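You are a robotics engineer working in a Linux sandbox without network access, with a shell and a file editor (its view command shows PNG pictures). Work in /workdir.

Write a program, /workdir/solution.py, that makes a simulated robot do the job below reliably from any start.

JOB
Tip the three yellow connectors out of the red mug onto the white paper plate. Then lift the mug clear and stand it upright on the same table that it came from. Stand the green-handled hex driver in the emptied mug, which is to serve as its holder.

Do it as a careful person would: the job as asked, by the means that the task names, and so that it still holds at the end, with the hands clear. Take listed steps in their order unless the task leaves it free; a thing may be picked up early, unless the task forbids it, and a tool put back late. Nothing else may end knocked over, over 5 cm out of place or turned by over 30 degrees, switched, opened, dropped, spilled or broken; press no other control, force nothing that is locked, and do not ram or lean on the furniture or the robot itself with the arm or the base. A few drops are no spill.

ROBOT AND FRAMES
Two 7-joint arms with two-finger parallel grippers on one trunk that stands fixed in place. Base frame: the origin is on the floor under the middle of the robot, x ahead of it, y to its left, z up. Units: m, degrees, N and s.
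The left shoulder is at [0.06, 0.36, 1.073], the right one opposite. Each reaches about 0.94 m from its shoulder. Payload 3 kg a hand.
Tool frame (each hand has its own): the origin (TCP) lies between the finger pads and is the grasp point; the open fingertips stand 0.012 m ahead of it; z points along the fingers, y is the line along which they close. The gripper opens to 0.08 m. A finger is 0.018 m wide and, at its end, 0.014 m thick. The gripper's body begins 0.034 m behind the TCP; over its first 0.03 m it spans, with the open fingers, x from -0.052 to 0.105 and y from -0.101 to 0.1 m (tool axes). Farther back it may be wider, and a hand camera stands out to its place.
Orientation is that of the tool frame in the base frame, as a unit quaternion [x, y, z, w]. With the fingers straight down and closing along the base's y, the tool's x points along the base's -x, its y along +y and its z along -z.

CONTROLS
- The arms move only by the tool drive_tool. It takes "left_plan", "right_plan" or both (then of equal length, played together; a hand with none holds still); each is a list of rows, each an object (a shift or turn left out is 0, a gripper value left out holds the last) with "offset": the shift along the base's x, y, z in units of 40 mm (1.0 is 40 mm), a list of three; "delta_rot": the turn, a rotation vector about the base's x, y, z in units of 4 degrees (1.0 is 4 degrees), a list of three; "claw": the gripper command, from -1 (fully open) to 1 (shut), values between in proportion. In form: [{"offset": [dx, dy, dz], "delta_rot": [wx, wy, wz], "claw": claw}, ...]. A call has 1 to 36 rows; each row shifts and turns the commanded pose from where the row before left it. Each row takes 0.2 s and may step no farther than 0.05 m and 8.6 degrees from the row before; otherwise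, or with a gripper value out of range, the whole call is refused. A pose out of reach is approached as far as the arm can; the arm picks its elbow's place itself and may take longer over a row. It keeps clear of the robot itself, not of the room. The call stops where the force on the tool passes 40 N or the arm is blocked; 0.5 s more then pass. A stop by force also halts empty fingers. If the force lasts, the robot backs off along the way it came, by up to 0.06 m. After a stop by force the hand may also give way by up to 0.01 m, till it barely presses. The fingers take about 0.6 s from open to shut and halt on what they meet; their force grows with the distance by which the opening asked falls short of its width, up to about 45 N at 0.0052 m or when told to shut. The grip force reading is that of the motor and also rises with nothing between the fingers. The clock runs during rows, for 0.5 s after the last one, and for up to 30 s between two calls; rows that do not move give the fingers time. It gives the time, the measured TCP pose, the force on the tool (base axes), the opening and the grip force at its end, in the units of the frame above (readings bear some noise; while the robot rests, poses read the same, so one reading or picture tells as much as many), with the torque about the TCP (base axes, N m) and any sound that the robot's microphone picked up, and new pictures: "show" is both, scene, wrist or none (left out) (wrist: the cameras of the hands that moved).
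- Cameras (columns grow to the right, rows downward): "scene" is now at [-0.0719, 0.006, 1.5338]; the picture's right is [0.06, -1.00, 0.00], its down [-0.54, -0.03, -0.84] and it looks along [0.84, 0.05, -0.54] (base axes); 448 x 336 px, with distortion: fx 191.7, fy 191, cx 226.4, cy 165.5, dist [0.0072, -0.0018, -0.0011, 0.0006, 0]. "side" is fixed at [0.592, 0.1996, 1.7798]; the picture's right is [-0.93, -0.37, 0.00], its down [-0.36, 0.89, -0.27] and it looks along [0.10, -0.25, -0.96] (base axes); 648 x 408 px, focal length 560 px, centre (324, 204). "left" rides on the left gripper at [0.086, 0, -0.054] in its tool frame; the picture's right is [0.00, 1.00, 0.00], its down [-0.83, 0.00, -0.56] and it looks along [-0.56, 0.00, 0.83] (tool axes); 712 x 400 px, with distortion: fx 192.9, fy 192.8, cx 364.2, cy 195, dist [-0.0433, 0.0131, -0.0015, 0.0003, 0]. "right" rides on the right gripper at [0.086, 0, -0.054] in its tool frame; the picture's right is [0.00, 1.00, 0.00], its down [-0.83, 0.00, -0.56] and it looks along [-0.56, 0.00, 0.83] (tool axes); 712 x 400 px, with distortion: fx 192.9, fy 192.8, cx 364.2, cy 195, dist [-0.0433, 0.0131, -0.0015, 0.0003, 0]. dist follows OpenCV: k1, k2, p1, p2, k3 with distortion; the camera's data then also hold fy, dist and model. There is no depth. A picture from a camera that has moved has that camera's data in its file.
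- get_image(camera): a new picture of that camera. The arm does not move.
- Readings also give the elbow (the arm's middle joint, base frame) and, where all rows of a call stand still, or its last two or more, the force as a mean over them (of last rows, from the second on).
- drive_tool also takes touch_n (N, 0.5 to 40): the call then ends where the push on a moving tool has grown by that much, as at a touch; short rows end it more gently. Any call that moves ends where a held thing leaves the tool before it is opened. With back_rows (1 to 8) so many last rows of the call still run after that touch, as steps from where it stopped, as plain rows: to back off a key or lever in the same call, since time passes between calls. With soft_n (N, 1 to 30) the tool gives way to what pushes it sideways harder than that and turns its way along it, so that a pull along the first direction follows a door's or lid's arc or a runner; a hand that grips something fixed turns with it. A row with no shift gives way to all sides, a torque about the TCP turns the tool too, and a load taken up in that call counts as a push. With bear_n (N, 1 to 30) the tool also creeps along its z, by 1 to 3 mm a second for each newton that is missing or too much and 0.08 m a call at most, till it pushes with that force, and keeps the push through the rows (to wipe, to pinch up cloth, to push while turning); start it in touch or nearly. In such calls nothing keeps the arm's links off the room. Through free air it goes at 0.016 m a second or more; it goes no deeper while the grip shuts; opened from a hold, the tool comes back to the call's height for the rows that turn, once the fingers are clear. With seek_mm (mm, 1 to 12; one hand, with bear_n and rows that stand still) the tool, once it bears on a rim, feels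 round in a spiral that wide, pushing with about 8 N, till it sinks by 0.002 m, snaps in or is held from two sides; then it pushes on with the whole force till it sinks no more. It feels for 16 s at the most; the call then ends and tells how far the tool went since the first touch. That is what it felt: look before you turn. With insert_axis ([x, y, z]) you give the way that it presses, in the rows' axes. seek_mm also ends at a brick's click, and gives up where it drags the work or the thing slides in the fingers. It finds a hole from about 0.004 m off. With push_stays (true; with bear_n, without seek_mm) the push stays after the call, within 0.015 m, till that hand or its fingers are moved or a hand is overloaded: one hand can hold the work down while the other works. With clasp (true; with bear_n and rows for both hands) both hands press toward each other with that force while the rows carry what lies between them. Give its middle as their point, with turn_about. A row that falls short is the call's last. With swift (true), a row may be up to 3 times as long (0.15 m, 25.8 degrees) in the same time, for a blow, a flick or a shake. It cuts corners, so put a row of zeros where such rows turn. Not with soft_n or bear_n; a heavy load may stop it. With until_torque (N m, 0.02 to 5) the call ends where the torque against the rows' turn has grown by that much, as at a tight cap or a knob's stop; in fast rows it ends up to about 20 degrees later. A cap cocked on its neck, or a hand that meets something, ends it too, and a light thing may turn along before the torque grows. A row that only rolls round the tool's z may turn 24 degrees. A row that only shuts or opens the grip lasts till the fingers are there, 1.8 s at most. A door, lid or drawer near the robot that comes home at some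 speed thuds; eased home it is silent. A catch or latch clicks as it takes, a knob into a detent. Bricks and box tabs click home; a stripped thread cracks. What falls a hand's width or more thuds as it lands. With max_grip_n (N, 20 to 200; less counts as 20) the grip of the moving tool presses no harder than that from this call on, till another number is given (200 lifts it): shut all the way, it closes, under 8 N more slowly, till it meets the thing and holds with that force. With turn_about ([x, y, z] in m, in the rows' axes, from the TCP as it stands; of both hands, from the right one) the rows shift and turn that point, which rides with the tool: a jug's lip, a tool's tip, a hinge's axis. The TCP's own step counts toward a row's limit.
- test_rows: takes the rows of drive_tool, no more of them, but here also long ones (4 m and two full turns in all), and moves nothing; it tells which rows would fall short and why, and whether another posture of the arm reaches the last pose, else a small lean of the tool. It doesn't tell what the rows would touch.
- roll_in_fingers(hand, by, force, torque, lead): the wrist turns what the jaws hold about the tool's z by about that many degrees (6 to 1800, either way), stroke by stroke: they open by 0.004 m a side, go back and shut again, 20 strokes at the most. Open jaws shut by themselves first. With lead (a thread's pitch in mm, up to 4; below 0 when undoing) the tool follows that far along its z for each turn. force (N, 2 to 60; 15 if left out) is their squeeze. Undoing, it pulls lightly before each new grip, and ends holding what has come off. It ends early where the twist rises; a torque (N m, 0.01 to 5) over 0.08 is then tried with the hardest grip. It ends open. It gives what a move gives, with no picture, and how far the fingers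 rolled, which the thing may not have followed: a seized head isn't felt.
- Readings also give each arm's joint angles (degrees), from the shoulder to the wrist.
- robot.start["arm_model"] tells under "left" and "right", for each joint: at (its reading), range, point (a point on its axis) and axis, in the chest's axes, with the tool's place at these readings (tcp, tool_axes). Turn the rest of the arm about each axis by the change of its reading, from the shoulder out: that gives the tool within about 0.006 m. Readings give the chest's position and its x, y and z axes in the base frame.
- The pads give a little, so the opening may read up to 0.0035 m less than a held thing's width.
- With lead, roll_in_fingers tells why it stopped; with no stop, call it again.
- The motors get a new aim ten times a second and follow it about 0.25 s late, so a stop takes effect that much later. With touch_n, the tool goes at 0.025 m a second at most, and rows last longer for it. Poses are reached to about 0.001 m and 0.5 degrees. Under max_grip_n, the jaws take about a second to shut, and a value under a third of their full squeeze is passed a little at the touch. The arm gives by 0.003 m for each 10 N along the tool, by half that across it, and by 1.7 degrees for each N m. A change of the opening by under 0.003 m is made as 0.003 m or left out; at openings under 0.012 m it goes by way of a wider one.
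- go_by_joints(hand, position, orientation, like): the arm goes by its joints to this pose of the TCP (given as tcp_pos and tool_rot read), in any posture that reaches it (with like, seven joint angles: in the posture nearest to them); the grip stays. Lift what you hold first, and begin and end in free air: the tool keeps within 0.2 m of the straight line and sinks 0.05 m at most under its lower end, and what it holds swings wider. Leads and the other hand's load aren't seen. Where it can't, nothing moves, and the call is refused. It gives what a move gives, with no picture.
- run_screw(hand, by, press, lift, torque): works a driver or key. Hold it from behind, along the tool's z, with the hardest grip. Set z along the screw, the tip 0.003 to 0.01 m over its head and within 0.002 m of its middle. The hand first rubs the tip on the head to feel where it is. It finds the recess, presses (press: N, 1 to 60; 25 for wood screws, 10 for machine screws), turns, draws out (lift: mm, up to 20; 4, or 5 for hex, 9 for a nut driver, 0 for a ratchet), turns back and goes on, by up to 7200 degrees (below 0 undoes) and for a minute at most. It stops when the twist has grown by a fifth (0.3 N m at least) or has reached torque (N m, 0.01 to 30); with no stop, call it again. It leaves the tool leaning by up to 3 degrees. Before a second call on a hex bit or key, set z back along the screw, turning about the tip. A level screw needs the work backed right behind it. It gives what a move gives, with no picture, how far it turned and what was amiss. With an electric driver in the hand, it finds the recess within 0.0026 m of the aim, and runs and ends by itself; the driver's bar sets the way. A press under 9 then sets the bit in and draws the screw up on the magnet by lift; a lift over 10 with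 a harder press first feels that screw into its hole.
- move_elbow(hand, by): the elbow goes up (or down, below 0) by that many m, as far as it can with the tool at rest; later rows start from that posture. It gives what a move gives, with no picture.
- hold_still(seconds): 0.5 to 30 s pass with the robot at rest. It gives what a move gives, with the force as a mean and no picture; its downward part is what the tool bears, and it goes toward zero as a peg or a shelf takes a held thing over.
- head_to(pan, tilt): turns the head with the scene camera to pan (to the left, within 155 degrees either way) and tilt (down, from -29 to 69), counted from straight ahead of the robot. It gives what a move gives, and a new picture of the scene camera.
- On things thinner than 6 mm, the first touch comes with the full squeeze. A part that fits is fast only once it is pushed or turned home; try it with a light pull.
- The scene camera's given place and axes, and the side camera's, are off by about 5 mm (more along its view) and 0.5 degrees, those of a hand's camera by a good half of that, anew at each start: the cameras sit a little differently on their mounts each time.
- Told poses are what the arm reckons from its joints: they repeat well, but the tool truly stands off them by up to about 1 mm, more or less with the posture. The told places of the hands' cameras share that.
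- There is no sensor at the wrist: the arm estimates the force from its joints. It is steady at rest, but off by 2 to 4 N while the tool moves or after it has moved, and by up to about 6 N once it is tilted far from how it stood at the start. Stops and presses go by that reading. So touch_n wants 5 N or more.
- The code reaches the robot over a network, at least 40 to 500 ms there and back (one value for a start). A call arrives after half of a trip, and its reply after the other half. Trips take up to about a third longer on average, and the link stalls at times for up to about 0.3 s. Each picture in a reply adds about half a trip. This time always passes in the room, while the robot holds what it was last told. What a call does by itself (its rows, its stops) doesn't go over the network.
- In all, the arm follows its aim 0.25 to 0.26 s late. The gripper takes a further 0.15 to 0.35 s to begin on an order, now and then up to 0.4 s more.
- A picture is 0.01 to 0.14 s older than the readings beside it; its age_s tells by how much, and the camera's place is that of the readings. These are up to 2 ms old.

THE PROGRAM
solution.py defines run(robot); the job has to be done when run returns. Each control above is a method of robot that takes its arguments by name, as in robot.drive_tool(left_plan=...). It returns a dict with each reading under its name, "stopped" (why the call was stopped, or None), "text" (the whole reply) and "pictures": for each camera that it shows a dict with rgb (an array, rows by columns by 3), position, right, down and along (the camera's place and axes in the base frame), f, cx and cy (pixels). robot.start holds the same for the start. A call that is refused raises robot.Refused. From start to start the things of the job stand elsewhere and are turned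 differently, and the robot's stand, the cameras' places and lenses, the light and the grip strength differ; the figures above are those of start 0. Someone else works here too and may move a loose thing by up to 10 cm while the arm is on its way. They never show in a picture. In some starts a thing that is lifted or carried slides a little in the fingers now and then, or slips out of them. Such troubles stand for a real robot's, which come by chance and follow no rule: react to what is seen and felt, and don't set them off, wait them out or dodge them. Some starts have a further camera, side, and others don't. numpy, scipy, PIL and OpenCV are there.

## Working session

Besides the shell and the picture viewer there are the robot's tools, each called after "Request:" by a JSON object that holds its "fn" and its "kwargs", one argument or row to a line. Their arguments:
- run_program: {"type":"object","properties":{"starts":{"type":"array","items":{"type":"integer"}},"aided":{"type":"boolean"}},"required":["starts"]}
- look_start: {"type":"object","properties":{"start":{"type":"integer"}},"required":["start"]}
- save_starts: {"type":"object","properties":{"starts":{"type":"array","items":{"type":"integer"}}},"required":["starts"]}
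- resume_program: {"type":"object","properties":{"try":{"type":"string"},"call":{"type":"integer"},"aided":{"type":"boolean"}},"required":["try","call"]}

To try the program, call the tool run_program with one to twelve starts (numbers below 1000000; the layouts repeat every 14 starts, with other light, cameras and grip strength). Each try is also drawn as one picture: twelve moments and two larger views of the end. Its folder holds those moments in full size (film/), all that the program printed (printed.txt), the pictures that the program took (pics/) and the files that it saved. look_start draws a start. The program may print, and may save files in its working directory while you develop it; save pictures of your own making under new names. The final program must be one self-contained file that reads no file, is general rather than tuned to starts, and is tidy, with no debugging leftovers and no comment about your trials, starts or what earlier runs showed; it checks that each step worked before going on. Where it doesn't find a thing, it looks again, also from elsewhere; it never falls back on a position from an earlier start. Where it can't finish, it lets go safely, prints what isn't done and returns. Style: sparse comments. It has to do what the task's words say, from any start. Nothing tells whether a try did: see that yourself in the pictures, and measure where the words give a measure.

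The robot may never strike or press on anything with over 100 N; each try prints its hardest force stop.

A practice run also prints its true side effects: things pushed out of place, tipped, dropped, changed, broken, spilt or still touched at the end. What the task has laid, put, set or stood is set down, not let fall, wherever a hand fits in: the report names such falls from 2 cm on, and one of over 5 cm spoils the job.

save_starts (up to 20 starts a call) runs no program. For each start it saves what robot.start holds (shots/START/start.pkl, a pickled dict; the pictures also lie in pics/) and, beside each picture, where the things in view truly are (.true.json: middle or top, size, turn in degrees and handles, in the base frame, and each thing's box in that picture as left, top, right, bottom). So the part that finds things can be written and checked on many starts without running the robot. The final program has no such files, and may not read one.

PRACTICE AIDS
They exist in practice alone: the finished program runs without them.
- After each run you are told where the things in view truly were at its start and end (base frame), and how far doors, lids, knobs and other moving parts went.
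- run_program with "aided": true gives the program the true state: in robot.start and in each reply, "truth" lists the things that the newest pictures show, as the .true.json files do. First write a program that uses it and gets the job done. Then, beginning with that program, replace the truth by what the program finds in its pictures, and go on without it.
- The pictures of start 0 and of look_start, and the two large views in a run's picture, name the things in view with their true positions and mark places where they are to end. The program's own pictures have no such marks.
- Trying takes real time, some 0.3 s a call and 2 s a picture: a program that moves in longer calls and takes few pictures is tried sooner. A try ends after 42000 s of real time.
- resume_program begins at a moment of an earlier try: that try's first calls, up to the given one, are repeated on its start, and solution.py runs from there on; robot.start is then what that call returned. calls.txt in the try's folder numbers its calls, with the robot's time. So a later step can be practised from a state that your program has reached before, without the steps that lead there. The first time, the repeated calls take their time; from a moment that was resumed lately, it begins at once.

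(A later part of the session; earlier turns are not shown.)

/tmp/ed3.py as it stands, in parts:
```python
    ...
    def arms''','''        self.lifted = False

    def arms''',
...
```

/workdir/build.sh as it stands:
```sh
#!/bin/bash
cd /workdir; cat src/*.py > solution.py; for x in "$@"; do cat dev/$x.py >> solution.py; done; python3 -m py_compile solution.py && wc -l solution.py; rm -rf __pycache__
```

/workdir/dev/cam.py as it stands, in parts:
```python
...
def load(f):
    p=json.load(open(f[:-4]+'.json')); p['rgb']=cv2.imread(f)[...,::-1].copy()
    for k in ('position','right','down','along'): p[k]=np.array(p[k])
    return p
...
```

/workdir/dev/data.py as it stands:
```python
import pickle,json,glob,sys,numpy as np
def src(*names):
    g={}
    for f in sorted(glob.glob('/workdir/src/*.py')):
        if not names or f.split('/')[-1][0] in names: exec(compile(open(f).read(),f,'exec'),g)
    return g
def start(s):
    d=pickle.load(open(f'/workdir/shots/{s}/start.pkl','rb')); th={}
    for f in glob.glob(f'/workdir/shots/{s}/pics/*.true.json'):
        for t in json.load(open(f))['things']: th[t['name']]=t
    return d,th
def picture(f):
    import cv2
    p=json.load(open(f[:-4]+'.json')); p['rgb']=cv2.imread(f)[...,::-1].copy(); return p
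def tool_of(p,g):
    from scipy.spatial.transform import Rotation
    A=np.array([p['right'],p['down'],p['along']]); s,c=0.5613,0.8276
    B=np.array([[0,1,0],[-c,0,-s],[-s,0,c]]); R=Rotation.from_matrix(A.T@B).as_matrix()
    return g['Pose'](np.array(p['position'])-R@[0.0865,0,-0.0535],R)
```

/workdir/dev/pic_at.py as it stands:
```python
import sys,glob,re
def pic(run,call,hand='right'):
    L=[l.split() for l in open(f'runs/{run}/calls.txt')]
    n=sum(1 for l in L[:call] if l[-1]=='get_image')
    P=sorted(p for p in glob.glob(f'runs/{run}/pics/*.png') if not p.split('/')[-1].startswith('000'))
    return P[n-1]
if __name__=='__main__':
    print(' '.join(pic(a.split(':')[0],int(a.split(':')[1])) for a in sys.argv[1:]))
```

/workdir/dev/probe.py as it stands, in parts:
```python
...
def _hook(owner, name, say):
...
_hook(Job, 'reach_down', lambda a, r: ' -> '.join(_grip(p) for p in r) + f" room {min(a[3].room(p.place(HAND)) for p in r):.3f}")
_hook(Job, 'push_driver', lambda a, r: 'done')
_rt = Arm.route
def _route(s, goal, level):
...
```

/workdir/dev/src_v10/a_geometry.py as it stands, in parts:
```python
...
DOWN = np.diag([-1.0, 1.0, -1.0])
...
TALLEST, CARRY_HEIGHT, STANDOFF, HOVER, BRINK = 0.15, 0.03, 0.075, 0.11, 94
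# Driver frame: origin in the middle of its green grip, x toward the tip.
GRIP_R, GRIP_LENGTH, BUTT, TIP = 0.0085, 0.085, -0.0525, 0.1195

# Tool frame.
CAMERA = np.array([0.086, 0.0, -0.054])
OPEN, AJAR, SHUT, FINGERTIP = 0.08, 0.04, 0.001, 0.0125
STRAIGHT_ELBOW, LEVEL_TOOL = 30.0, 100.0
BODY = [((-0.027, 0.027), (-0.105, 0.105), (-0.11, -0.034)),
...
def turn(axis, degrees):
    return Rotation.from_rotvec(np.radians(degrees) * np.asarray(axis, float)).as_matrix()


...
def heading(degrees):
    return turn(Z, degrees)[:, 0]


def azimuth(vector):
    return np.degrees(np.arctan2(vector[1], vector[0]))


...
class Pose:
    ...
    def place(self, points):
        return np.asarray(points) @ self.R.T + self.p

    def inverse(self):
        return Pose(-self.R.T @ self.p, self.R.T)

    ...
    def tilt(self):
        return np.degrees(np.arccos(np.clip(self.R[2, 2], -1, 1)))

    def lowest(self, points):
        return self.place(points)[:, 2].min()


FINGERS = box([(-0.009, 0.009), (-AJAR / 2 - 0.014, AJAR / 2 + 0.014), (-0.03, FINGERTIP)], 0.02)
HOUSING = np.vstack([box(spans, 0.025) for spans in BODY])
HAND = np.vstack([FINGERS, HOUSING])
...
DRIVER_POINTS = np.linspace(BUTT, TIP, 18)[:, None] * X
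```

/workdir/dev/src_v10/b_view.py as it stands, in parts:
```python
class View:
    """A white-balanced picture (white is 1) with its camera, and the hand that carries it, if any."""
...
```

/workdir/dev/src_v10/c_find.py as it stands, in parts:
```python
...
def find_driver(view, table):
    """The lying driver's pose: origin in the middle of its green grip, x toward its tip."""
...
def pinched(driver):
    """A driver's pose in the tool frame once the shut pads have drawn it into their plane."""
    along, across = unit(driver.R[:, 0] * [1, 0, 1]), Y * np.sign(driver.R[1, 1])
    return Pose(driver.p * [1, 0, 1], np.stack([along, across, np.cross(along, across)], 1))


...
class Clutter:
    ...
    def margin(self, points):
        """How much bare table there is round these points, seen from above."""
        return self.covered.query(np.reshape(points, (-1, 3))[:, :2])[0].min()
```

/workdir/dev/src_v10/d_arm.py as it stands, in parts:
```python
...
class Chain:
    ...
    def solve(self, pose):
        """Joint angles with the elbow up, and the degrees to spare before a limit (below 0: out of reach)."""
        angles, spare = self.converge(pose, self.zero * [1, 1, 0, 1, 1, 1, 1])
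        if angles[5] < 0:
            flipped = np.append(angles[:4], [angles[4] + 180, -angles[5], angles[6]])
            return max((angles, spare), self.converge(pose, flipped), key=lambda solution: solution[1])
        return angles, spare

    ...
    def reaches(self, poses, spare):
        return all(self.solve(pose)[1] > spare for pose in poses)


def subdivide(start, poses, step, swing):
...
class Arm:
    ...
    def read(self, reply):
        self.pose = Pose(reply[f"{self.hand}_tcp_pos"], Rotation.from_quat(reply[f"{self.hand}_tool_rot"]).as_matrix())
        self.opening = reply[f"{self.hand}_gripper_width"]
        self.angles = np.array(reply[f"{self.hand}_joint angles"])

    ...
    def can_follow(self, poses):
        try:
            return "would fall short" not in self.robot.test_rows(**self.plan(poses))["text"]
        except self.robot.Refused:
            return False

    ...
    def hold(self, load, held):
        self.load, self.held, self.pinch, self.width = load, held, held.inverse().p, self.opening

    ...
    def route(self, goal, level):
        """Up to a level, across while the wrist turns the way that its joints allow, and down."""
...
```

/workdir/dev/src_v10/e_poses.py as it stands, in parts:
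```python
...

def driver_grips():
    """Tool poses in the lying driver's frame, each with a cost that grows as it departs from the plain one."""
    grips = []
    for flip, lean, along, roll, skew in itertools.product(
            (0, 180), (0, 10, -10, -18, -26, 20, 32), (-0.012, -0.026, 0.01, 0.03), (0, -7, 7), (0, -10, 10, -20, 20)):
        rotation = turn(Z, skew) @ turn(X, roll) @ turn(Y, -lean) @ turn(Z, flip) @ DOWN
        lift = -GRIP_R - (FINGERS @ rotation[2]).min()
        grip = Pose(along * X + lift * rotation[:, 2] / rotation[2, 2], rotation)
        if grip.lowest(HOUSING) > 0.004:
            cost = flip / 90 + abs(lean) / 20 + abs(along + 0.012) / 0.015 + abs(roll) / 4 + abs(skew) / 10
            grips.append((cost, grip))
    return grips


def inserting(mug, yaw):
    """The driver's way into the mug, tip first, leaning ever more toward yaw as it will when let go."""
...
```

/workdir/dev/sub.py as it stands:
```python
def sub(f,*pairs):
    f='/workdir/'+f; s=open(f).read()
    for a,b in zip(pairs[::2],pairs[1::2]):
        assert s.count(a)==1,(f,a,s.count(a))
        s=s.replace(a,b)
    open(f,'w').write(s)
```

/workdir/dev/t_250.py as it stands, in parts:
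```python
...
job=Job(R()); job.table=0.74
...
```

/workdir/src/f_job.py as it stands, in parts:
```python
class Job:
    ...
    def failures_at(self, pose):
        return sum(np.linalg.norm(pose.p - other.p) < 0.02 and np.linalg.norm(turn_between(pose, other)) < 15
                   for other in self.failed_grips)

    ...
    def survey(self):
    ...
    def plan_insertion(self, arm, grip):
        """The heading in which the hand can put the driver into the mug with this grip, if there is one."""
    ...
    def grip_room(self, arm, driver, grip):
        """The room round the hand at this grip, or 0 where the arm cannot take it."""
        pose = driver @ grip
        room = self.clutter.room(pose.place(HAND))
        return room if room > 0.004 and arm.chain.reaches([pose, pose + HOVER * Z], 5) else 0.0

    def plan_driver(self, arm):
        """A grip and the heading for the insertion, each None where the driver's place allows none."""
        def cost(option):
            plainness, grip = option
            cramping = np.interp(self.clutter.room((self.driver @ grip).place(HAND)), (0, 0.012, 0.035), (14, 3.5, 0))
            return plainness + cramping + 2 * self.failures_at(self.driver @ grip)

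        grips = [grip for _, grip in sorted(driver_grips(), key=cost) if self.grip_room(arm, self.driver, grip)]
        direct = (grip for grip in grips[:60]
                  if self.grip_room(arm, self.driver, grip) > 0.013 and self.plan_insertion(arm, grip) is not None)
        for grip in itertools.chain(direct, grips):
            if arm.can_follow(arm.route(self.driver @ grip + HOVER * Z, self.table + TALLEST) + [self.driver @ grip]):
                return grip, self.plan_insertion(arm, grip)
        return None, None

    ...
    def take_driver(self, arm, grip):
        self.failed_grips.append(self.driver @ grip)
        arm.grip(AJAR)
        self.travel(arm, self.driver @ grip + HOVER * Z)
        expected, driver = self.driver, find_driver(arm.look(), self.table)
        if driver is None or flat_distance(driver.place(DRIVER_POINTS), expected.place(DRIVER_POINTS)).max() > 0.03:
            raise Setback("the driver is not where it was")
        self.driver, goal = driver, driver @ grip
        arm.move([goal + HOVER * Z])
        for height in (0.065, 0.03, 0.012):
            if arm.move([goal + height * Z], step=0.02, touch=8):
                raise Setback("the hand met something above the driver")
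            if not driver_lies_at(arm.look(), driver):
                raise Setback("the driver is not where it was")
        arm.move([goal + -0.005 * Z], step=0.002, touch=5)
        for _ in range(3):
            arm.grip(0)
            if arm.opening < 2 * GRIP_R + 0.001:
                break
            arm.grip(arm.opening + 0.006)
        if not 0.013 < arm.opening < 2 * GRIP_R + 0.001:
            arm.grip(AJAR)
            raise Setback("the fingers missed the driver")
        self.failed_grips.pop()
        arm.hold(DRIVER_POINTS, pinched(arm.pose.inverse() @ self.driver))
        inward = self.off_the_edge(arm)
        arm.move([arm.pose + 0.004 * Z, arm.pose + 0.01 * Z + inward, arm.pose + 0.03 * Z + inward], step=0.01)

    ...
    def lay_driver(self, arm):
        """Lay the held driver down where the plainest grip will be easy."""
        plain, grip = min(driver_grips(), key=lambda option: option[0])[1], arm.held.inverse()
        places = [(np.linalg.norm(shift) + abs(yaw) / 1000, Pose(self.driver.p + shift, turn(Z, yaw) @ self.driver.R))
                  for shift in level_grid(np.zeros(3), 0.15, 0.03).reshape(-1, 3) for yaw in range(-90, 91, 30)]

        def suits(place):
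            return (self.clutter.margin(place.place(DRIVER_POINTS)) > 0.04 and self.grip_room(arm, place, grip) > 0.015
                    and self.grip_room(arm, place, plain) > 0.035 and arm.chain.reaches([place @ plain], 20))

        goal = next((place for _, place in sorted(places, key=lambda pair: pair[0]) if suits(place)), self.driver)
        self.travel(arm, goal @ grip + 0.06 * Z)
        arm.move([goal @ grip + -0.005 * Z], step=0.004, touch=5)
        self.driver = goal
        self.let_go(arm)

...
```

```bash
cd /workdir && cat > dev/t_moved.py <<'E'
import sys,time,copy,pickle; sys.path.insert(0,'dev')
from t_250 import *
from multiprocessing import Pool
np.set_printoptions(suppress=True,precision=3,linewidth=200)
base=job.clutter; mug0=job.mug
L=[]
for s in range(14):
    _,t=start(s); L.append((np.array(t['mug']['centre'])-[0.642,-0.03,0.787],np.array(t['hex driver']['centre']),t['hex driver']['yaw']))
def setup(off):
    c=copy.copy(base); o=off*[1,1,0]
    c.things=cKDTree(base.things.data+o); c.covered=cKDTree(base.covered.data+o[:2]); c.beyond=cKDTree(base.beyond.data+o[:2])
    job.clutter=c; job.mug=mug0+o
G=driver_grips()
def case(seed):
    rng=np.random.default_rng(seed); s=seed%14; off,c,yaw=L[s]; setup(off)
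    p=c+rng.uniform(0.03,0.10)*heading(rng.uniform(0,360))
    d=Pose(np.append(p[:2],0.7485),turn(Z,yaw))@Pose(-0.0335*X)
    if d.p[0]<0.72 or job.clutter.margin(d.place(DRIVER_POINTS))<0.012: return seed,s,d.p,yaw,'skip' if d.p[0]>=0.72 else 'near'
    arm=job.arms[0]
    return seed,s,d.p,yaw,'ok' if any(job.grip_room(arm,d,g_) for _,g_ in G) else 'none'
if __name__=='__main__':
    with Pool(8) as P: R=P.map(case,range(1400),chunksize=10)
    pickle.dump(R,open('dev/moved.pkl','wb'))
    from collections import Counter
    print(Counter(r[-1] for r in R)); print(sorted(Counter(r[1] for r in R if r[-1]=='none').items()))
    for s in range(14): print(s,L[s])
E
nproc; time OMP_NUM_THREADS=1 OPENBLAS_NUM_THREADS=1 python dev/t_moved.py
```

```text
2
[ 0.65408986 -0.03078203  0.74      ] [0.85886675 0.08751678 0.7485    ] 41.63354110717772
Counter({'ok': 667, 'near': 452, 'skip': 259, 'none': 22})
[(2, 2), (11, 9), (12, 11)]
0 (array([0.05, 0.1 , 0.  ]), array([0.811, 0.21 , 0.748]), -59.0)
1 (array([0., 0., 0.]), array([0.762, 0.095, 0.748]), 143.0)
2 (array([0.  , 0.05, 0.  ]), array([0.818, 0.191, 0.748]), 125.0)
3 (array([0. , 0.1, 0. ]), array([0.813, 0.389, 0.748]), 129.0)
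4 (array([0.  , 0.05, 0.  ]), array([0.659, 0.316, 0.748]), -4.0)
5 (array([0., 0., 0.]), array([0.621, 0.374, 0.748]), -4.0)
6 (array([0.  , 0.05, 0.  ]), array([0.608, 0.324, 0.748]), -62.0)
7 (array([0.  , 0.05, 0.  ]), array([0.754, 0.215, 0.748]), -124.0)
8 (array([0.  , 0.05, 0.  ]), array([0.751, 0.114, 0.748]), -91.0)
9 (array([0. , 0.1, 0. ]), array([0.79 , 0.397, 0.748]), 42.0)
10 (array([0.05, 0.1 , 0.  ]), array([0.84 , 0.206, 0.748]), 13.0)
11 (array([0.  , 0.05, 0.  ]), array([0.831, 0.28 , 0.748]), -100.0)
12 (array([0., 0., 0.]), array([0.837, 0.125, 0.748]), 43.0)
13 (array([0.  , 0.05, 0.  ]), array([0.742, 0.219, 0.748]), 40.0)
real	0m22.765s
user	0m43.196s
sys	0m0.130s
```

```bash
cd /workdir && cat > /tmp/t.py <<'E'
import sys; sys.path.insert(0,'dev')
from t_moved import *
R=[r for r in pickle.load(open('dev/moved.pkl','rb')) if r[-1]=='none']+[(0,12,job.driver.p,42,'none')]
arm=job.arms[0]
def fam(leans,alongs,rolls,skews):
    for flip,lean,along,roll,skew in itertools.product((0,180),leans,alongs,rolls,skews):
        rotation = turn(Z, skew) @ turn(X, roll) @ turn(Y, -lean) @ turn(Z, flip) @ DOWN
        lift = -GRIP_R - (FINGERS @ rotation[2]).min()
        grip = Pose(along * X + lift * rotation[:, 2] / rotation[2, 2], rotation)
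        if grip.lowest(HOUSING) > 0.004: yield (flip,lean,along,roll,skew),grip
LE=(0,10,-10,-18,-26,20,32,-32,42,-42)
F=list(fam(LE,(-0.012,-0.026,-0.036,0.01,0.03),(0,-7,7),(0,-10,10,-20,20,-32,32,-45,45)))
def one(r):
    seed,s,p,yaw,_=r; setup(L[s][0]); d=Pose(p,turn(Z,yaw)); out=[]
    rooms=[(job.grip_room(arm,d,g_),k) for k,g_ in F]
    for lim in (20,32,45):
        b=max((x for x in rooms if abs(x[1][4])<=lim),key=lambda x:x[0]); out.append(f'{lim}:{b[0]:.3f}'+(str(b[1]) if b[0] else ''))
    u=d.R[:,1]*np.sign(d.R[:,1]@(arm.chain.points[0]-d.p))
    for along in (0.005,-0.04,0.04,0.075):
        spot=d.place((along,0,0.006-GRIP_R)); places=[spot-0.03*u,spot+0.022*u]; best=(0,)
        for lean in (0,20,35,48):
            for y in range(-180,180,15):
                poses=[Pose(q+FINGERTIP*Z,turn(Z,y)@turn(Y,lean)@DOWN) for q in places]
                room=min(job.clutter.room(q.place(HAND)) for q in poses)
                if room>max(best[0],0.004) and arm.chain.reaches(poses+[poses[0]+0.15*Z],5): best=(round(float(room),3),lean)
        out.append(f'push{along}:{best}')
    return f'{s} {p[:2]} {yaw} '+' '.join(out)
with Pool(2) as P: print('\n'.join(P.map(one,R)))
E
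time OMP_NUM_THREADS=1 OPENBLAS_NUM_THREADS=1 python /tmp/t.py
```

```text
[ 0.65408986 -0.03078203  0.74      ] [0.85886675 0.08751678 0.7485    ] 41.63354110717772
12 [0.857 0.087] 43.0 20:0.000 32:0.004(180, 42, -0.026, -7, -32) 45:0.042(180, -18, -0.026, -7, 45) push0.005:(0.018, 48) push-0.04:(0.008, 48) push0.04:(0,) push0.075:(0,)
12 [0.85 0.05] 43.0 20:0.000 32:0.000 45:0.010(180, 42, -0.026, -7, -45) push0.005:(0.005, 48) push-0.04:(0,) push0.04:(0,) push0.075:(0,)
11 [0.91  0.339] -100.0 20:0.000 32:0.008(180, 42, 0.03, 7, 32) 45:0.056(180, 42, -0.036, 7, 45) push0.005:(0.025, 48) push-0.04:(0.005, 48) push0.04:(0.007, 48) push0.075:(0.004, 48)
12 [0.831 0.019] 43.0 20:0.000 32:0.005(180, 32, -0.036, -7, -32) 45:0.006(180, 32, -0.012, -7, -45) push0.005:(0,) push-0.04:(0,) push0.04:(0,) push0.075:(0,)
12 [0.828 0.034] 43.0 20:0.000 32:0.007(180, 32, -0.036, -7, -32) 45:0.012(0, -42, -0.026, -7, 45) push0.005:(0,) push-0.04:(0,) push0.04:(0.008, 48) push0.075:(0,)
2 [0.919 0.142] 125.0 20:0.000 32:0.005(0, -42, 0.01, -7, 32) 45:0.009(0, -42, 0.03, 7, 45) push0.005:(0,) push-0.04:(0,) push0.04:(0.004, 48) push0.075:(0.016, 48)
2 [0.916 0.14 ] 125.0 20:0.000 32:0.005(0, -42, 0.01, -7, 32) 45:0.007(0, -42, 0.03, 7, 45) push0.005:(0,) push-0.04:(0,) push0.04:(0.005, 35) push0.075:(0.018, 48)
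11 [0.919 0.265] -100.0 20:0.000 32:0.005(0, -42, -0.026, 7, -32) 45:0.007(0, -42, -0.012, 7, -45) push0.005:(0,) push-0.04:(0,) push0.04:(0,) push0.075:(0,)
12 [0.865 0.099] 43.0 20:0.000 32:0.000 45:0.047(180, -18, -0.036, -7, 45) push0.005:(0.013, 48) push-0.04:(0.015, 48) push0.04:(0,) push0.075:(0,)
11 [0.903 0.323] -100.0 20:0.005(0, -42, 0.03, 7, -20) 32:0.031(180, 42, -0.012, 7, 32) 45:0.060(0, 20, -0.026, 7, 45) push0.005:(0.012, 48) push-0.04:(0.044, 48) push0.04:(0.004, 48) push0.075:(0.005, 48)
12 [0.828 0.075] 43.0 20:0.004(180, 42, -0.036, -7, -10) 32:0.033(0, -42, -0.026, -7, 32) 45:0.054(180, -18, 0.01, -7, 45) push0.005:(0.018, 48) push-0.04:(0.007, 35) push0.04:(0.023, 48) push0.075:(0,)
12 [0.851 0.066] 43.0 20:0.000 32:0.004(180, 42, -0.036, 0, -32) 45:0.021(180, -18, -0.026, -7, 45) push0.005:(0,) push-0.04:(0,) push0.04:(0,) push0.075:(0,)
11 [0.898 0.321] -100.0 20:0.000 32:0.059(0, 20, -0.012, 7, 32) 45:0.060(0, 20, -0.026, 7, 45) push0.005:(0.01, 48) push-0.04:(0.048, 48) push0.04:(0.005, 35) push0.075:(0.005, 48)
11 [0.913 0.316] -100.0 20:0.000 32:0.008(180, 42, 0.03, 7, 32) 45:0.034(180, 42, -0.036, 7, 45) push0.005:(0,) push-0.04:(0,) push0.04:(0.004, 48) push0.075:(0,)
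11 [0.91  0.336] -100.0 20:0.000 32:0.007(180, 42, 0.03, 7, 32) 45:0.054(180, 42, -0.036, 7, 45) push0.005:(0.023, 48) push-0.04:(0,) push0.04:(0.006, 48) push0.075:(0,)
11 [0.898 0.25 ] -100.0 20:0.011(0, -32, -0.012, 7, -20) 32:0.029(180, -18, 0.03, 7, -32) 45:0.042(180, -18, 0.03, 7, -45) push0.005:(0.004, 48) push-0.04:(0,) push0.04:(0.019, 48) push0.075:(0.005, 35)
11 [0.921 0.299] -100.0 20:0.000 32:0.009(0, -42, 0.03, 7, -32) 45:0.015(180, 42, -0.036, 7, 45) push0.005:(0,) push-0.04:(0,) push0.04:(0,) push0.075:(0,)
12 [0.849 0.059] 43.0 20:0.000 32:0.000 45:0.014(180, -18, -0.026, -7, 45) push0.005:(0.006, 48) push-0.04:(0,) push0.04:(0,) push0.075:(0,)
11 [0.911 0.322] -100.0 20:0.000 32:0.009(180, 42, 0.03, 7, 32) 45:0.040(180, 42, -0.036, 7, 45) push0.005:(0.011, 48) push-0.04:(0.005, 48) push0.04:(0,) push0.075:(0,)
12 [0.869 0.084] 43.0 20:0.000 32:0.000 45:0.005(180, 42, -0.026, 0, -45) push0.005:(0,) push-0.04:(0.005, 48) push0.04:(0,) push0.075:(0,)
12 [0.878 0.093] 43.0 20:0.000 32:0.000 45:0.006(180, 42, 0.01, -7, -45) push0.005:(0,) push-0.04:(0.009, 48) push0.04:(0,) push0.075:(0,)
12 [0.84  0.062] 43.0 20:0.000 32:0.007(0, -32, -0.036, -7, 32) 45:0.026(180, -18, -0.012, -7, 45) push0.005:(0.008, 48) push-0.04:(0,) push0.04:(0.019, 48) push0.075:(0,)
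12 [0.859 0.088] 42 20:0.000 32:0.000 45:0.042(180, -18, -0.026, -7, 45) push0.005:(0.019, 48) push-0.04:(0.008, 48) push0.04:(0,) push0.075:(0,)
real	0m36.361s
user	1m6.713s
sys	0m0.084s
```

```bash
cd /workdir && cp dev/src_v10/*.py src/ && grep -n "def driver_grips" src/*.py && cat > /tmp/ed.py <<'E'
import sys,glob; sys.path.insert(0,'dev')
from sub import sub
f=[x for x in glob.glob('src/*.py') if 'def driver_grips' in open(x).read()][0]
sub(f,
'''def driver_grips():
''','''def driver_grips(leans, skews):
''',
'''            (0, 180), (0, 10, -10, -18, -26, 20, 32), (-0.012, -0.026, 0.01, 0.03), (0, -7, 7), (0, -10, 10, -20, 20)):
''','''            (0, 180), leans, (-0.012, -0.026, 0.01, 0.03), (0, -7, 7), skews):
''')
f=[x for x in glob.glob('src/*.py') if 'GRIP_R, GRIP_LENGTH, BUTT, TIP =' in open(x).read()][0]
sub(f,'''GRIP_R, GRIP_LENGTH, BUTT, TIP = 0.0085, 0.085, -0.0525, 0.1195
''','''GRIP_R, GRIP_LENGTH, BUTT, TIP = 0.0085, 0.085, -0.0525, 0.1195

# How far the hand leans along the driver and is skewed across it: as a rule, and as a last resort.
SLANTS = [((0, 10, -10, -18, -26, 20, 32), (0, -10, 10, -20, 20)),
          ((0, -18, 20, -32, 32, -42, 42), (0, -20, 20, -32, 32, -45, 45))]
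''')
sub('src/f_job.py',
'''            cramping = np.interp(self.clutter.room((self.driver @ grip).place(HAND)), (0, 0.012, 0.035), (14, 3.5, 0))
            return plainness + cramping + 2 * self.failures_at(self.driver @ grip)

        grips = [grip for _, grip in sorted(driver_grips(), key=cost) if self.grip_room(arm, self.driver, grip)]
        direct = (grip for grip in grips[:60]
                  if self.grip_room(arm, self.driver, grip) > 0.013 and self.plan_insertion(arm, grip) is not None)
        for grip in itertools.chain(direct, grips):
            if arm.can_follow(arm.route(self.driver @ grip + HOVER * Z, self.table + TALLEST) + [self.driver @ grip]):
                return grip, self.plan_insertion(arm, grip)
''','''            pose = self.driver @ grip
            cramping = np.interp(self.clutter.room(pose.place(HAND)), (0, 0.012, 0.035), (14, 3.5, 0))
            tip_swings_free = self.clutter.margin((pose @ pinched(grip.inverse())).place(DRIVER_POINTS)) > 0.008
            return plainness + cramping + 2 * self.failures_at(pose) - 4 * tip_swings_free

        for slants in SLANTS:
            options = sorted(driver_grips(*slants), key=cost)
            grips = [grip for _, grip in options if self.grip_room(arm, self.driver, grip)]
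            direct = (grip for grip in grips[:60]
                      if self.grip_room(arm, self.driver, grip) > 0.013 and self.plan_insertion(arm, grip) is not None)
            for grip in itertools.chain(direct, grips):
                goal = self.driver @ grip
                if arm.can_follow(arm.route(goal + HOVER * Z, self.table + TALLEST) + [goal]):
                    return grip, self.plan_insertion(arm, grip)
''',
'''        self.failed_grips.append(self.driver @ grip)
        arm.grip(AJAR)
''','''        self.failed_grips.append(self.driver @ grip)
        arm.grip(AJAR + (OPEN - AJAR) * grip.R[0, 1] ** 2)
''',
'''        plain, grip = min(driver_grips(), key=lambda option: option[0])[1], arm.held.inverse()
''','''        plain, grip = min(driver_grips([0], [0]), key=lambda option: option[0])[1], arm.held.inverse()
''')
sub('dev/probe.py',"_hook(Job, 'push_driver', lambda a, r: 'done')\n","")
sub('dev/t_moved.py',"G=driver_grips()","G=driver_grips(*SLANTS[0])")
E
python /tmp/ed.py && cat > /tmp/t.py <<'E'
import sys; sys.path.insert(0,'dev')
from t_moved import *
R=[r for r in pickle.load(open('dev/moved.pkl','rb')) if r[-1]=='none']+[(0,12,job.driver.p,42,'none')]
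arm=job.arms[0]; arm.can_follow=lambda p: True
def one(r):
    seed,s,p,yaw,_=r; setup(L[s][0]); job.driver=d=Pose(p,turn(Z,yaw)); t=time.process_time()
    try: grip,y=job.plan_driver(arm)
    except Setback as e: return f'{s} {p[:2]} NONE'
    pose=d@grip
    return f"{s} {p[:2]} yaw {y} along {grip.p[0]:.3f} skew {np.degrees(np.arcsin(grip.R[0,1])):.0f} tilt {180-pose.tilt():.0f} room {job.clutter.room(pose.place(HAND)):.3f} swing {job.clutter.margin((pose@pinched(grip.inverse())).place(DRIVER_POINTS)):.3f} spare {arm.chain.solve(pose)[1]:.0f} route {[round(arm.chain.solve(q)[1]) for q in arm.route(pose+HOVER*Z,0.89)]} t {time.process_time()-t:.1f}"
with Pool(2) as P: print('\n'.join(P.map(one,R)))
E
time OMP_NUM_THREADS=1 OPENBLAS_NUM_THREADS=1 python /tmp/t.py
```

```text
src/e_poses.py:66:def driver_grips():
[ 0.65408986 -0.03078203  0.74      ] [0.85886675 0.08751678 0.7485    ] 41.63354110717772
12 [0.857 0.087] yaw None along -0.020 skew -45 tilt 42 room 0.034 swing 0.015 spare 12 route [63, 49, 27, 25] t 2.7
12 [0.85 0.05] yaw None along -0.020 skew -45 tilt 42 room 0.005 swing 0.011 spare 11 route [63, 49, 26, 25] t 2.0
11 [0.91  0.339] yaw -90 along -0.018 skew 45 tilt 42 room 0.037 swing 0.002 spare 19 route [63, 56, 33, 31] t 3.9
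12 [0.831 0.019] yaw None along -0.020 skew -45 tilt 42 room 0.004 swing 0.017 spare 18 route [63, 51, 31, 30] t 1.4
12 [0.828 0.034] yaw None along -0.020 skew -45 tilt 42 room 0.012 swing 0.022 spare 23 route [63, 52, 35, 33] t 1.6
2 [0.919 0.142] yaw None along 0.038 skew -45 tilt 42 room 0.009 swing 0.010 spare 8 route [63, 64, 65, 64, 63, 55, 45, 19, 15] t 2.4
2 [0.916 0.14 ] yaw None along 0.018 skew -32 tilt 42 room 0.005 swing 0.032 spare 11 route [63, 64, 64, 63, 61, 55, 43, 14, 13] t 2.5
11 [0.919 0.265] yaw None along -0.006 skew 45 tilt 42 room 0.007 swing 0.009 spare 21 route [63, 62, 59, 51, 36, 34] t 2.4
12 [0.865 0.099] yaw None along -0.025 skew 45 tilt 19 room 0.044 swing 0.008 spare 6 route [63, 57, 49, 38, 19, 19] t 3.2
11 [0.903 0.323] yaw -90 along -0.014 skew -45 tilt 21 room 0.057 swing 0.001 spare 13 route [63, 59, 48, 25, 24] t 3.5
12 [0.828 0.075] yaw -90 along -0.013 skew 45 tilt 7 room 0.023 swing 0.035 spare 14 route [63, 55, 43, 22, 22] t 2.5
12 [0.851 0.066] yaw None along -0.025 skew 45 tilt 19 room 0.021 swing 0.024 spare 10 route [63, 55, 43, 22, 21] t 2.4
11 [0.898 0.321] yaw -90 along -0.015 skew -32 tilt 21 room 0.059 swing 0.005 spare 5 route [63, 58, 46, 21, 20] t 3.7
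11 [0.913 0.316] yaw -90 along -0.032 skew 45 tilt 42 room 0.026 swing 0.003 spare 16 route [63, 56, 31, 29] t 3.2
11 [0.91  0.336] yaw -90 along -0.018 skew 45 tilt 42 room 0.035 swing 0.004 spare 19 route [63, 56, 33, 31] t 3.8
11 [0.898 0.25 ] yaw -90 along -0.034 skew 32 tilt 42 room 0.016 swing 0.005 spare 13 route [63, 53, 29, 27] t 2.8
11 [0.921 0.299] yaw None along 0.038 skew 32 tilt 42 room 0.009 swing 0.012 spare 13 route [63, 60, 55, 45, 29, 28] t 2.7
12 [0.849 0.059] yaw -90 along -0.032 skew -45 tilt 42 room 0.013 swing 0.010 spare 30 route [63, 66, 66, 56, 42, 41] t 2.2
11 [0.911 0.322] yaw -90 along -0.032 skew 45 tilt 42 room 0.033 swing 0.003 spare 17 route [63, 56, 31, 30] t 3.3
12 [0.869 0.084] yaw -90 along -0.018 skew -45 tilt 42 room 0.004 swing 0.014 spare 27 route [63, 65, 65, 63, 52, 42, 40] t 2.8
12 [0.878 0.093] yaw None along 0.006 skew -45 tilt 33 room 0.005 swing 0.004 spare 24 route [63, 62, 61, 58, 54, 48, 38, 37] t 2.9
12 [0.84  0.062] yaw None along -0.011 skew 45 tilt 19 room 0.026 swing 0.021 spare 13 route [63, 57, 50, 40, 23, 23] t 2.2
12 [0.859 0.088] yaw None along -0.020 skew -45 tilt 42 room 0.035 swing 0.012 spare 9 route [63, 48, 25, 24] t 2.9
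real	0m34.862s
user	1m4.154s
sys	0m0.052s
```

```bash
cd /workdir && ./build.sh probe && awk 'length>120' src/*.py
```

```text
1510 solution.py
```

Request:
{"fn": "run_program", "kwargs": {
  "starts": [250,253],
  "aided": true
}}

```text
start 250: the program ran to its end; ended at 147 s after 93 calls; force stops 0; side effects: none; picture: runs/059_start250/film.png
truly, at the start (base frame, m): mug middle [0.642, -0.03, 0.787], turned 180.0 degrees; paper plate middle [0.7, -0.296, 0.749], turned -90.0 degrees; power connector middle [0.646, -0.038, 0.751], turned 0.0 degrees; power connector middle [0.674, -0.038, 0.751], turned 0.0 degrees; power connector middle [0.66, -0.015, 0.751], turned 0.0 degrees; second window-side table top top [0.925, 0.313, 0.74], turned -88.0 degrees; hex driver middle [0.837, 0.125, 0.748], turned 43.0 degrees; slim can middle [0.782, 0.466, 0.807], turned 55.0 degrees
truly, at the end (base frame, m): mug middle [0.64, -0.029, 0.787], turned -177.0 degrees; paper plate middle [0.7, -0.296, 0.749], turned -90.0 degrees; power connector middle [0.677, -0.299, 0.749], turned 49.0 degrees; power connector middle [0.696, -0.313, 0.753], turned 33.0 degrees; power connector middle [0.692, -0.282, 0.749], turned -41.0 degrees; second window-side table top top [0.925, 0.313, 0.74], turned -88.0 degrees; hex driver middle [0.658, -0.043, 0.82], turned 94.0 degrees; tool pouch middle [0.887, -0.077, 0.791], turned 90.0 degrees

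start 253: the program ran to its end; ended at 217 s after 137 calls; force stops 0; side effects: none; picture: runs/059_start253/film.png
truly, at the start (base frame, m): mug middle [0.642, -0.03, 0.787], turned 180.0 degrees; paper plate middle [0.735, -0.366, 0.749], turned 95.0 degrees; power connector middle [0.646, -0.038, 0.751], turned 0.0 degrees; power connector middle [0.674, -0.038, 0.751], turned 0.0 degrees; power connector middle [0.66, -0.015, 0.751], turned 0.0 degrees; second window-side table top top [0.925, 0.313, 0.74], turned -88.0 degrees; hex driver middle [0.762, 0.095, 0.748], turned 143.0 degrees
truly, at the end (base frame, m): mug middle [0.629, -0.027, 0.787], turned -177.0 degrees; paper plate middle [0.735, -0.366, 0.749], turned 95.0 degrees; power connector middle [0.756, -0.392, 0.753], turned -109.0 degrees; power connector middle [0.748, -0.382, 0.749], turned 50.0 degrees; power connector middle [0.725, -0.383, 0.749], turned -154.0 degrees; second window-side table top top [0.925, 0.313, 0.74], turned -88.0 degrees; hex driver middle [0.649, -0.041, 0.82], turned 89.0 degrees; tool pouch middle [0.887, -0.077, 0.791], turned 90.0 degrees
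Setback: the driver is not where it was
```

```bash
cd /workdir && for s in 250 253; do echo == $s; sed -n '/check_connectors/,$p' runs/059_start$s/log.txt | cut -c1-330; done
```

```text
== 250
87s c55 check_connectors done 
87s c57 refit_mug ov 0.88 [659, -32, 741] yaw -2 tilt 0 | err [1, -1, 1] true yaw -179.0 tilt 0 
87s c57 spot_mug [659, -32, 741] yaw -2 tilt 0 | err [1, -1, 1] true yaw -179.0 tilt 0 
87s c57 driver_stands_in False 
87s c57 spot_driver [811, 97, 749] yaw 42 tilt -0 | err [-1, -6, 1] true yaw 43.0 tilt 0 
97s c63 spot_driver [810, 102, 749] yaw 42 tilt -0 | err [-3, 0, 1] true yaw 43.0 tilt 0 
97s c64 plan_driver p [-11, 1, 9] z [-0.15 -0.15 -0.98] x [-0.97 -0.15  0.17] yaw -90 room 0.014 spare 26 (1.4)
111s c71 driver_lies_at True 
114s c73 driver_lies_at True 
115s c75 driver_lies_at True 
118s c76   STOP stopped in row 9 (left hand): the force on the tool changed by as much as was asked; the commanded p
119s c77 off_the_edge [0, 0, 0] 
121s c78 take_driver w 0.0165 [811, 104, 779] yaw 52 tilt 1 | err [0, 0, -1] true yaw 53.0 tilt 8 
125s c80 measure_held_driver tip in tool [-135, 0, -13] [659, -57, 997] yaw 91 tilt 77 | err [-1, -1, -2] true yaw 92.0 tilt 77 
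127s c82 measure_held_driver tip in tool [-135, 0, -12] [656, -57, 966] yaw 91 tilt 78 | err [-1, -2, -3] true yaw 92.0 tilt 78 
130s c84 measure_held_driver tip in tool [-134, 0, -14] [656, -54, 906] yaw 89 tilt 73 | err [-1, -1, -1] true yaw 91.0 tilt 73 
136s c86   STOP stopped in row 10 (left hand): the force on the tool changed by as much as was asked; the commanded 
139s c88 let_go z 0.8720 [('mug', [0.64, -0.029, 0.787], 0), ('hex driver', [0.658, -0.043, 0.82], 57)] 
139s c88 insert_driver done 
146s c93 refit_mug ov 0.90 [656, -29, 741] yaw 4 tilt 0 | err [-3, -1, 1] true yaw -177.0 tilt 0 
146s c93 spot_mug [656, -29, 741] yaw 4 tilt 0 | err [-3, -1, 1] true yaw -177.0 tilt 0 
146s c93 driver_stands_in True 
146s c93 stand_driver done (2.8)
146s c93 END
== 253
79s c55 check_connectors done 
79s c57 refit_mug ov 0.96 [648, -26, 740] yaw 3 tilt 0 | err [0, 0, 0] true yaw -177.0 tilt 0 
79s c57 spot_mug [648, -26, 740] yaw 3 tilt 0 | err [0, 0, 0] true yaw -177.0 tilt 0 
79s c57 driver_stands_in False 
79s c57 spot_driver [785, 78, 748] yaw 142 tilt -0 | err [-3, 4, 0] true yaw 143.0 tilt 0 
89s c63 spot_driver [786, 76, 748] yaw 143 tilt -0 | err [-2, 1, 0] true yaw 143.0 tilt 0 
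89s c64 plan_driver p [-10, -1, 9] z [-0.19  0.09 -0.98] x [-0.97 -0.19  0.17] yaw -90 room 0.013 spare 15 (1.5)
103s c71 driver_lies_at False 
103s c71 take_driver SETBACK the driver is not where it was
103s c71 stand_driver SETBACK the driver is not where it was
115s c76 clear_hands done 
115s c78 refit_mug ov 0.87 [647, -25, 740] yaw 3 tilt 0 | err [-1, 1, 0] true yaw -177.0 tilt 0 
115s c78 spot_mug [647, -25, 740] yaw 3 tilt 0 | err [-1, 1, 0] true yaw -177.0 tilt 0 
115s c78 driver_stands_in False 
115s c78 spot_driver [850, 63, 748] yaw 143 tilt -0 | err [-4, 1, 0] true yaw 143.0 tilt 0 
122s c83 spot_driver [851, 64, 748] yaw 142 tilt -0 | err [-2, 1, 0] true yaw 143.0 tilt 0 
122s c84 plan_driver p [13, 1, 7] z [-0.43 -0.08 -0.9 ] x [-0.89 -0.16  0.44] yaw None room 0.032 spare 14 (1.3)
134s c90 driver_lies_at True 
136s c92 driver_lies_at True 
137s c94 driver_lies_at True 
140s c95   STOP stopped in row 9 (left hand): the force on the tool changed by as much as was asked; the commanded p
141s c96 off_the_edge [0, 0, 0] 
142s c97 take_driver w 0.0166 [853, 66, 778] yaw 152 tilt -0 | err [-3, 2, 0] true yaw 152.0 tilt 1 
150s c99   STOP stopped in row 17 (left hand): the force on the tool changed by as much as was asked; the commanded 
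153s c101 let_go z 0.7547 [('mug', [0.629, -0.027, 0.787], 0), ('hex driver', [0.7, 0.157, 0.748], 0)] 
153s c101 lay_driver done 
165s c106 spot_driver [731, 154, 748] yaw 172 tilt -0 | err [-3, 1, 0] true yaw 172.0 tilt 0 
165s c107 plan_driver p [-12, 0, 4] z [ 0.  0. -1.] x [-1.  0.  0.] yaw -90 room 0.056 spare 38 (1.3)
179s c114 driver_lies_at True 
181s c116 driver_lies_at True 
182s c118 driver_lies_at True 
185s c119   STOP stopped in row 9 (left hand): the force on the tool changed by as much as was asked; the commanded p
186s c120 off_the_edge [0, 0, 0] 
188s c121 take_driver w 0.0164 [730, 154, 778] yaw 173 tilt -0 | err [-4, 0, 0] true yaw 173.0 tilt 0 
197s c124 measure_held_driver tip in tool [-130, 0, 4] [647, -50, 1004] yaw 90 tilt 78 | err [0, 1, -1] true yaw 91.0 tilt 78 
198s c126 measure_held_driver tip in tool [-130, 0, 4] [649, -51, 967] yaw 92 tilt 78 | err [0, 0, -2] true yaw 92.0 tilt 78 
202s c128 measure_held_driver tip in tool [-128, 0, 3] [649, -48, 906] yaw 91 tilt 73 | err [0, 0, 1] true yaw 91.0 tilt 73 
206s c130   STOP stopped in row 8 (left hand): the force on the tool changed by as much as was asked; the commanded p
209s c132 let_go z 0.8642 [('mug', [0.629, -0.027, 0.787], 0), ('hex driver', [0.649, -0.041, 0.82], 57)] 
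209s c132 insert_driver done 
217s c137 refit_mug ov 0.88 [647, -25, 740] yaw 5 tilt 0 | err [-1, 0, 0] true yaw -177.0 tilt 0 
217s c137 spot_mug [647, -25, 740] yaw 5 tilt 0 | err [-1, 0, 0] true yaw -177.0 tilt 0 
217s c137 driver_stands_in True 
217s c137 stand_driver done (4.7)
217s c137 END
```

```bash
cd /workdir && cat > /tmp/t.py <<'E'
import sys; sys.path.insert(0,'dev')
from data import *
from pic_at import pic
g=src(); globals().update(g)
d,th=start(1)
class R:
    start=d; Refused=Exception
job=Job(R()); job.table=0.74; arm=job.arms[0]
f=pic('058_start253',95); print(f); p=picture(f); tool=tool_of(p,g)
p=picture(pic('058_start253',88)); drv=find_driver(View(p,tool_of(p,g)),0.74); print(drv.p,azimuth(drv.R[:,0]))
tool=tool+-0.012*Z; print(tool.p,tool.R[:,2],tool.R[:,0], arm.chain.solve(tool))
arm.pose=tool; arm.hold(DRIVER_POINTS,pinched(tool.inverse()@drv)); arm.pose=tool+0.03*Z; arm.angles=arm.chain.solve(arm.pose)[0]
mug=Pose((0.65,-0.027,0.74),turn(Z,3))
for yaw in (-90,):
    r=arm.route(inserting(mug,yaw)[0]@arm.held.inverse(),0.89)
    for q in subdivide(arm.pose,r,0.04,8): print(q.p.round(3),q.R[:,2].round(2),arm.chain.solve(q)[0].round(),round(arm.chain.solve(q)[1]))
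E
python /tmp/t.py
cat > dev/steep.py <<'E'

# ---- dev: force steep grips first ----
_plan = Job.plan_driver
_all = list(SLANTS)
def _plan_steep(self, arm):
    SLANTS[:] = _all if getattr(self, 'once', False) else [((-18, -32, -42, 42), (-45, 45))] + _all
    self.once = True
    return _plan(self, arm)
Job.plan_driver = _plan_steep
Job.empty_mug = lambda self: self.survey()
Job.check_connectors = lambda self: None
E
./build.sh steep probe
```

```text
runs/058_start253/pics/115_left.png
[0.83658781 0.10670913 0.7485    ] 149.03623962402347
[0.85936234 0.09536707 0.75498562] [ 0.26900067 -0.15798383 -0.9500946 ] [ 0.81652248 -0.48577114  0.31195744] (array([  17.84675368,   77.36014815,    0.        ,   45.07864152,
          6.08639807,   39.92904534, -196.94405602]), np.float64(12.055943983607051))
[0.859 0.095 0.825] [ 0.27 -0.16 -0.95] [  18.   67.    0.   54.    6.   41. -197.] 12
[0.859 0.095 0.865] [ 0.27 -0.16 -0.95] [  18.   62.    0.   56.    6.   44. -196.] 13
[0.859 0.095 0.905] [ 0.27 -0.16 -0.95] [  18.   59.    0.   57.    5.   47. -196.] 13
[0.854 0.092 0.908] [ 0.24 -0.17 -0.96] [  18.   59.    0.   56.    7.   49. -190.] 19
[0.849 0.088 0.911] [ 0.2  -0.19 -0.96] [  18.   58.    0.   56.    9.   52. -183.] 26
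[0.844 0.085 0.914] [ 0.18 -0.22 -0.96] [  18.   58.    0.   55.   11.   53. -177.] 25
[0.839 0.081 0.917] [ 0.15 -0.24 -0.96] [  18.   58.    0.   56.   13.   55. -171.] 26
[0.834 0.078 0.92 ] [ 0.13 -0.27 -0.95] [  18.   57.    0.   56.   16.   56. -165.] 26
[0.829 0.074 0.923] [ 0.11 -0.3  -0.95] [  18.   56.    0.   57.   18.   56. -159.] 27
[0.824 0.071 0.926] [ 0.08 -0.33 -0.94] [  18.   56.    0.   57.   20.   59. -152.] 27
[0.819 0.068 0.929] [ 0.05 -0.35 -0.94] [  18.   56.    0.   56.   22.   60. -146.] 26
[0.814 0.064 0.932] [ 0.02 -0.38 -0.93] [  17.   55.    0.   56.   24.   62. -140.] 26
[0.81  0.061 0.935] [ 0.   -0.41 -0.91] [  17.   55.    0.   57.   26.   63. -133.] 27
[0.805 0.057 0.938] [-0.02 -0.44 -0.9 ] [  17.   54.    0.   59.   28.   63. -127.] 29
[0.8   0.054 0.941] [-0.03 -0.47 -0.88] [  17.   53.    0.   60.   31.   63. -122.] 30
[0.795 0.05  0.944] [-0.05 -0.5  -0.87] [  17.   53.    0.   60.   33.   65. -115.] 30
[0.79  0.047 0.948] [-0.08 -0.52 -0.85] [  17.   52.    0.   60.   35.   66. -109.] 30
[0.785 0.043 0.951] [-0.1  -0.55 -0.83] [  17.   52.    0.   61.   37.   67. -103.] 31
[0.78  0.04  0.954] [-0.11 -0.58 -0.81] [ 17.  51.   0.  62.  39.  68. -97.] 32
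[0.775 0.036 0.957] [-0.12 -0.61 -0.78] [ 17.  50.   0.  64.  42.  68. -91.] 34
[0.77  0.033 0.96 ] [-0.12 -0.64 -0.76] [ 17.  49.   0.  66.  45.  68. -86.] 36
[0.765 0.029 0.963] [-0.14 -0.67 -0.73] [ 16.  49.   0.  66.  47.  69. -79.] 36
[0.76  0.026 0.966] [-0.16 -0.69 -0.7 ] [ 16.  49.   0.  67.  49.  70. -73.] 37
[0.755 0.022 0.969] [-0.17 -0.72 -0.67] [ 16.  48.   0.  68.  51.  71. -68.] 38
[0.75  0.019 0.972] [-0.18 -0.75 -0.64] [ 16.  47.   0.  70.  54.  71. -62.] 40
[0.745 0.015 0.975] [-0.18 -0.77 -0.61] [ 16.  46.   0.  72.  57.  71. -57.] 42
[0.74  0.012 0.978] [-0.17 -0.8  -0.58] [ 16.  45.   0.  74.  60.  71. -51.] 44
[0.735 0.008 0.981] [-0.18 -0.82 -0.54] [ 16.  45.   0.  75.  62.  72. -46.] 45
[0.73  0.005 0.984] [-0.19 -0.84 -0.51] [ 16.  44.   0.  76.  64.  72. -40.] 46
[0.725 0.001 0.987] [-0.19 -0.86 -0.47] [ 16.  43.   0.  78.  67.  73. -35.] 48
[ 0.72  -0.002  0.99 ] [-0.19 -0.88 -0.44] [ 16.  42.   0.  79.  70.  73. -29.] 49
[ 0.715 -0.006  0.993] [-0.18 -0.9  -0.4 ] [ 16.  42.   0.  81.  72.  73. -24.] 51
[ 0.71  -0.009  0.996] [-0.16 -0.92 -0.36] [ 17.  41.   0.  83.  75.  73. -19.] 53
[ 0.705 -0.013  0.999] [-0.17 -0.93 -0.32] [ 17.  40.   0.  85.  78.  74. -14.] 55
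[ 0.7   -0.016  1.003] [-0.16 -0.95 -0.28] [17. 40.  0. 86. 80. 75. -8.] 56
[ 0.695 -0.019  1.006] [-0.16 -0.96 -0.24] [17. 39.  0. 88. 83. 76. -3.] 58
[ 0.69  -0.023  1.009] [-0.14 -0.97 -0.2 ] [17. 38.  0. 89. 86. 76.  2.] 59
[ 0.685 -0.026  1.012] [-0.13 -0.98 -0.16] [18. 37.  0. 91. 89. 76.  7.] 61
[ 0.68  -0.03   1.015] [-0.1  -0.99 -0.13] [18. 36.  0. 94. 92. 76. 12.] 63
[ 0.675 -0.033  1.018] [-0.1  -0.99 -0.09] [18. 36.  0. 95. 94. 77. 17.] 63
[ 0.67  -0.037  1.021] [-0.09 -1.   -0.04] [18. 36.  0. 96. 97. 78. 22.] 63
[ 0.665 -0.04   1.024] [-0.07 -1.   -0.  ] [ 19.  35.   0.  98. 100.  79.  27.] 64
[ 0.66  -0.044  1.027] [-0.05 -1.    0.04] [ 19.  34.   0.  99. 103.  80.  32.] 61
[ 0.655 -0.047  1.03 ] [-0.03 -1.    0.07] [ 20.  34.   0. 101. 106.  80.  37.] 58
[ 0.65  -0.051  1.033] [-0.   -0.99  0.11] [ 20.  33.   0. 103. 109.  81.  41.] 55
[ 0.65  -0.051  1.028] [-0.   -0.99  0.11] [ 20.  33.   0. 103. 109.  81.  41.] 55
1521 solution.py
```

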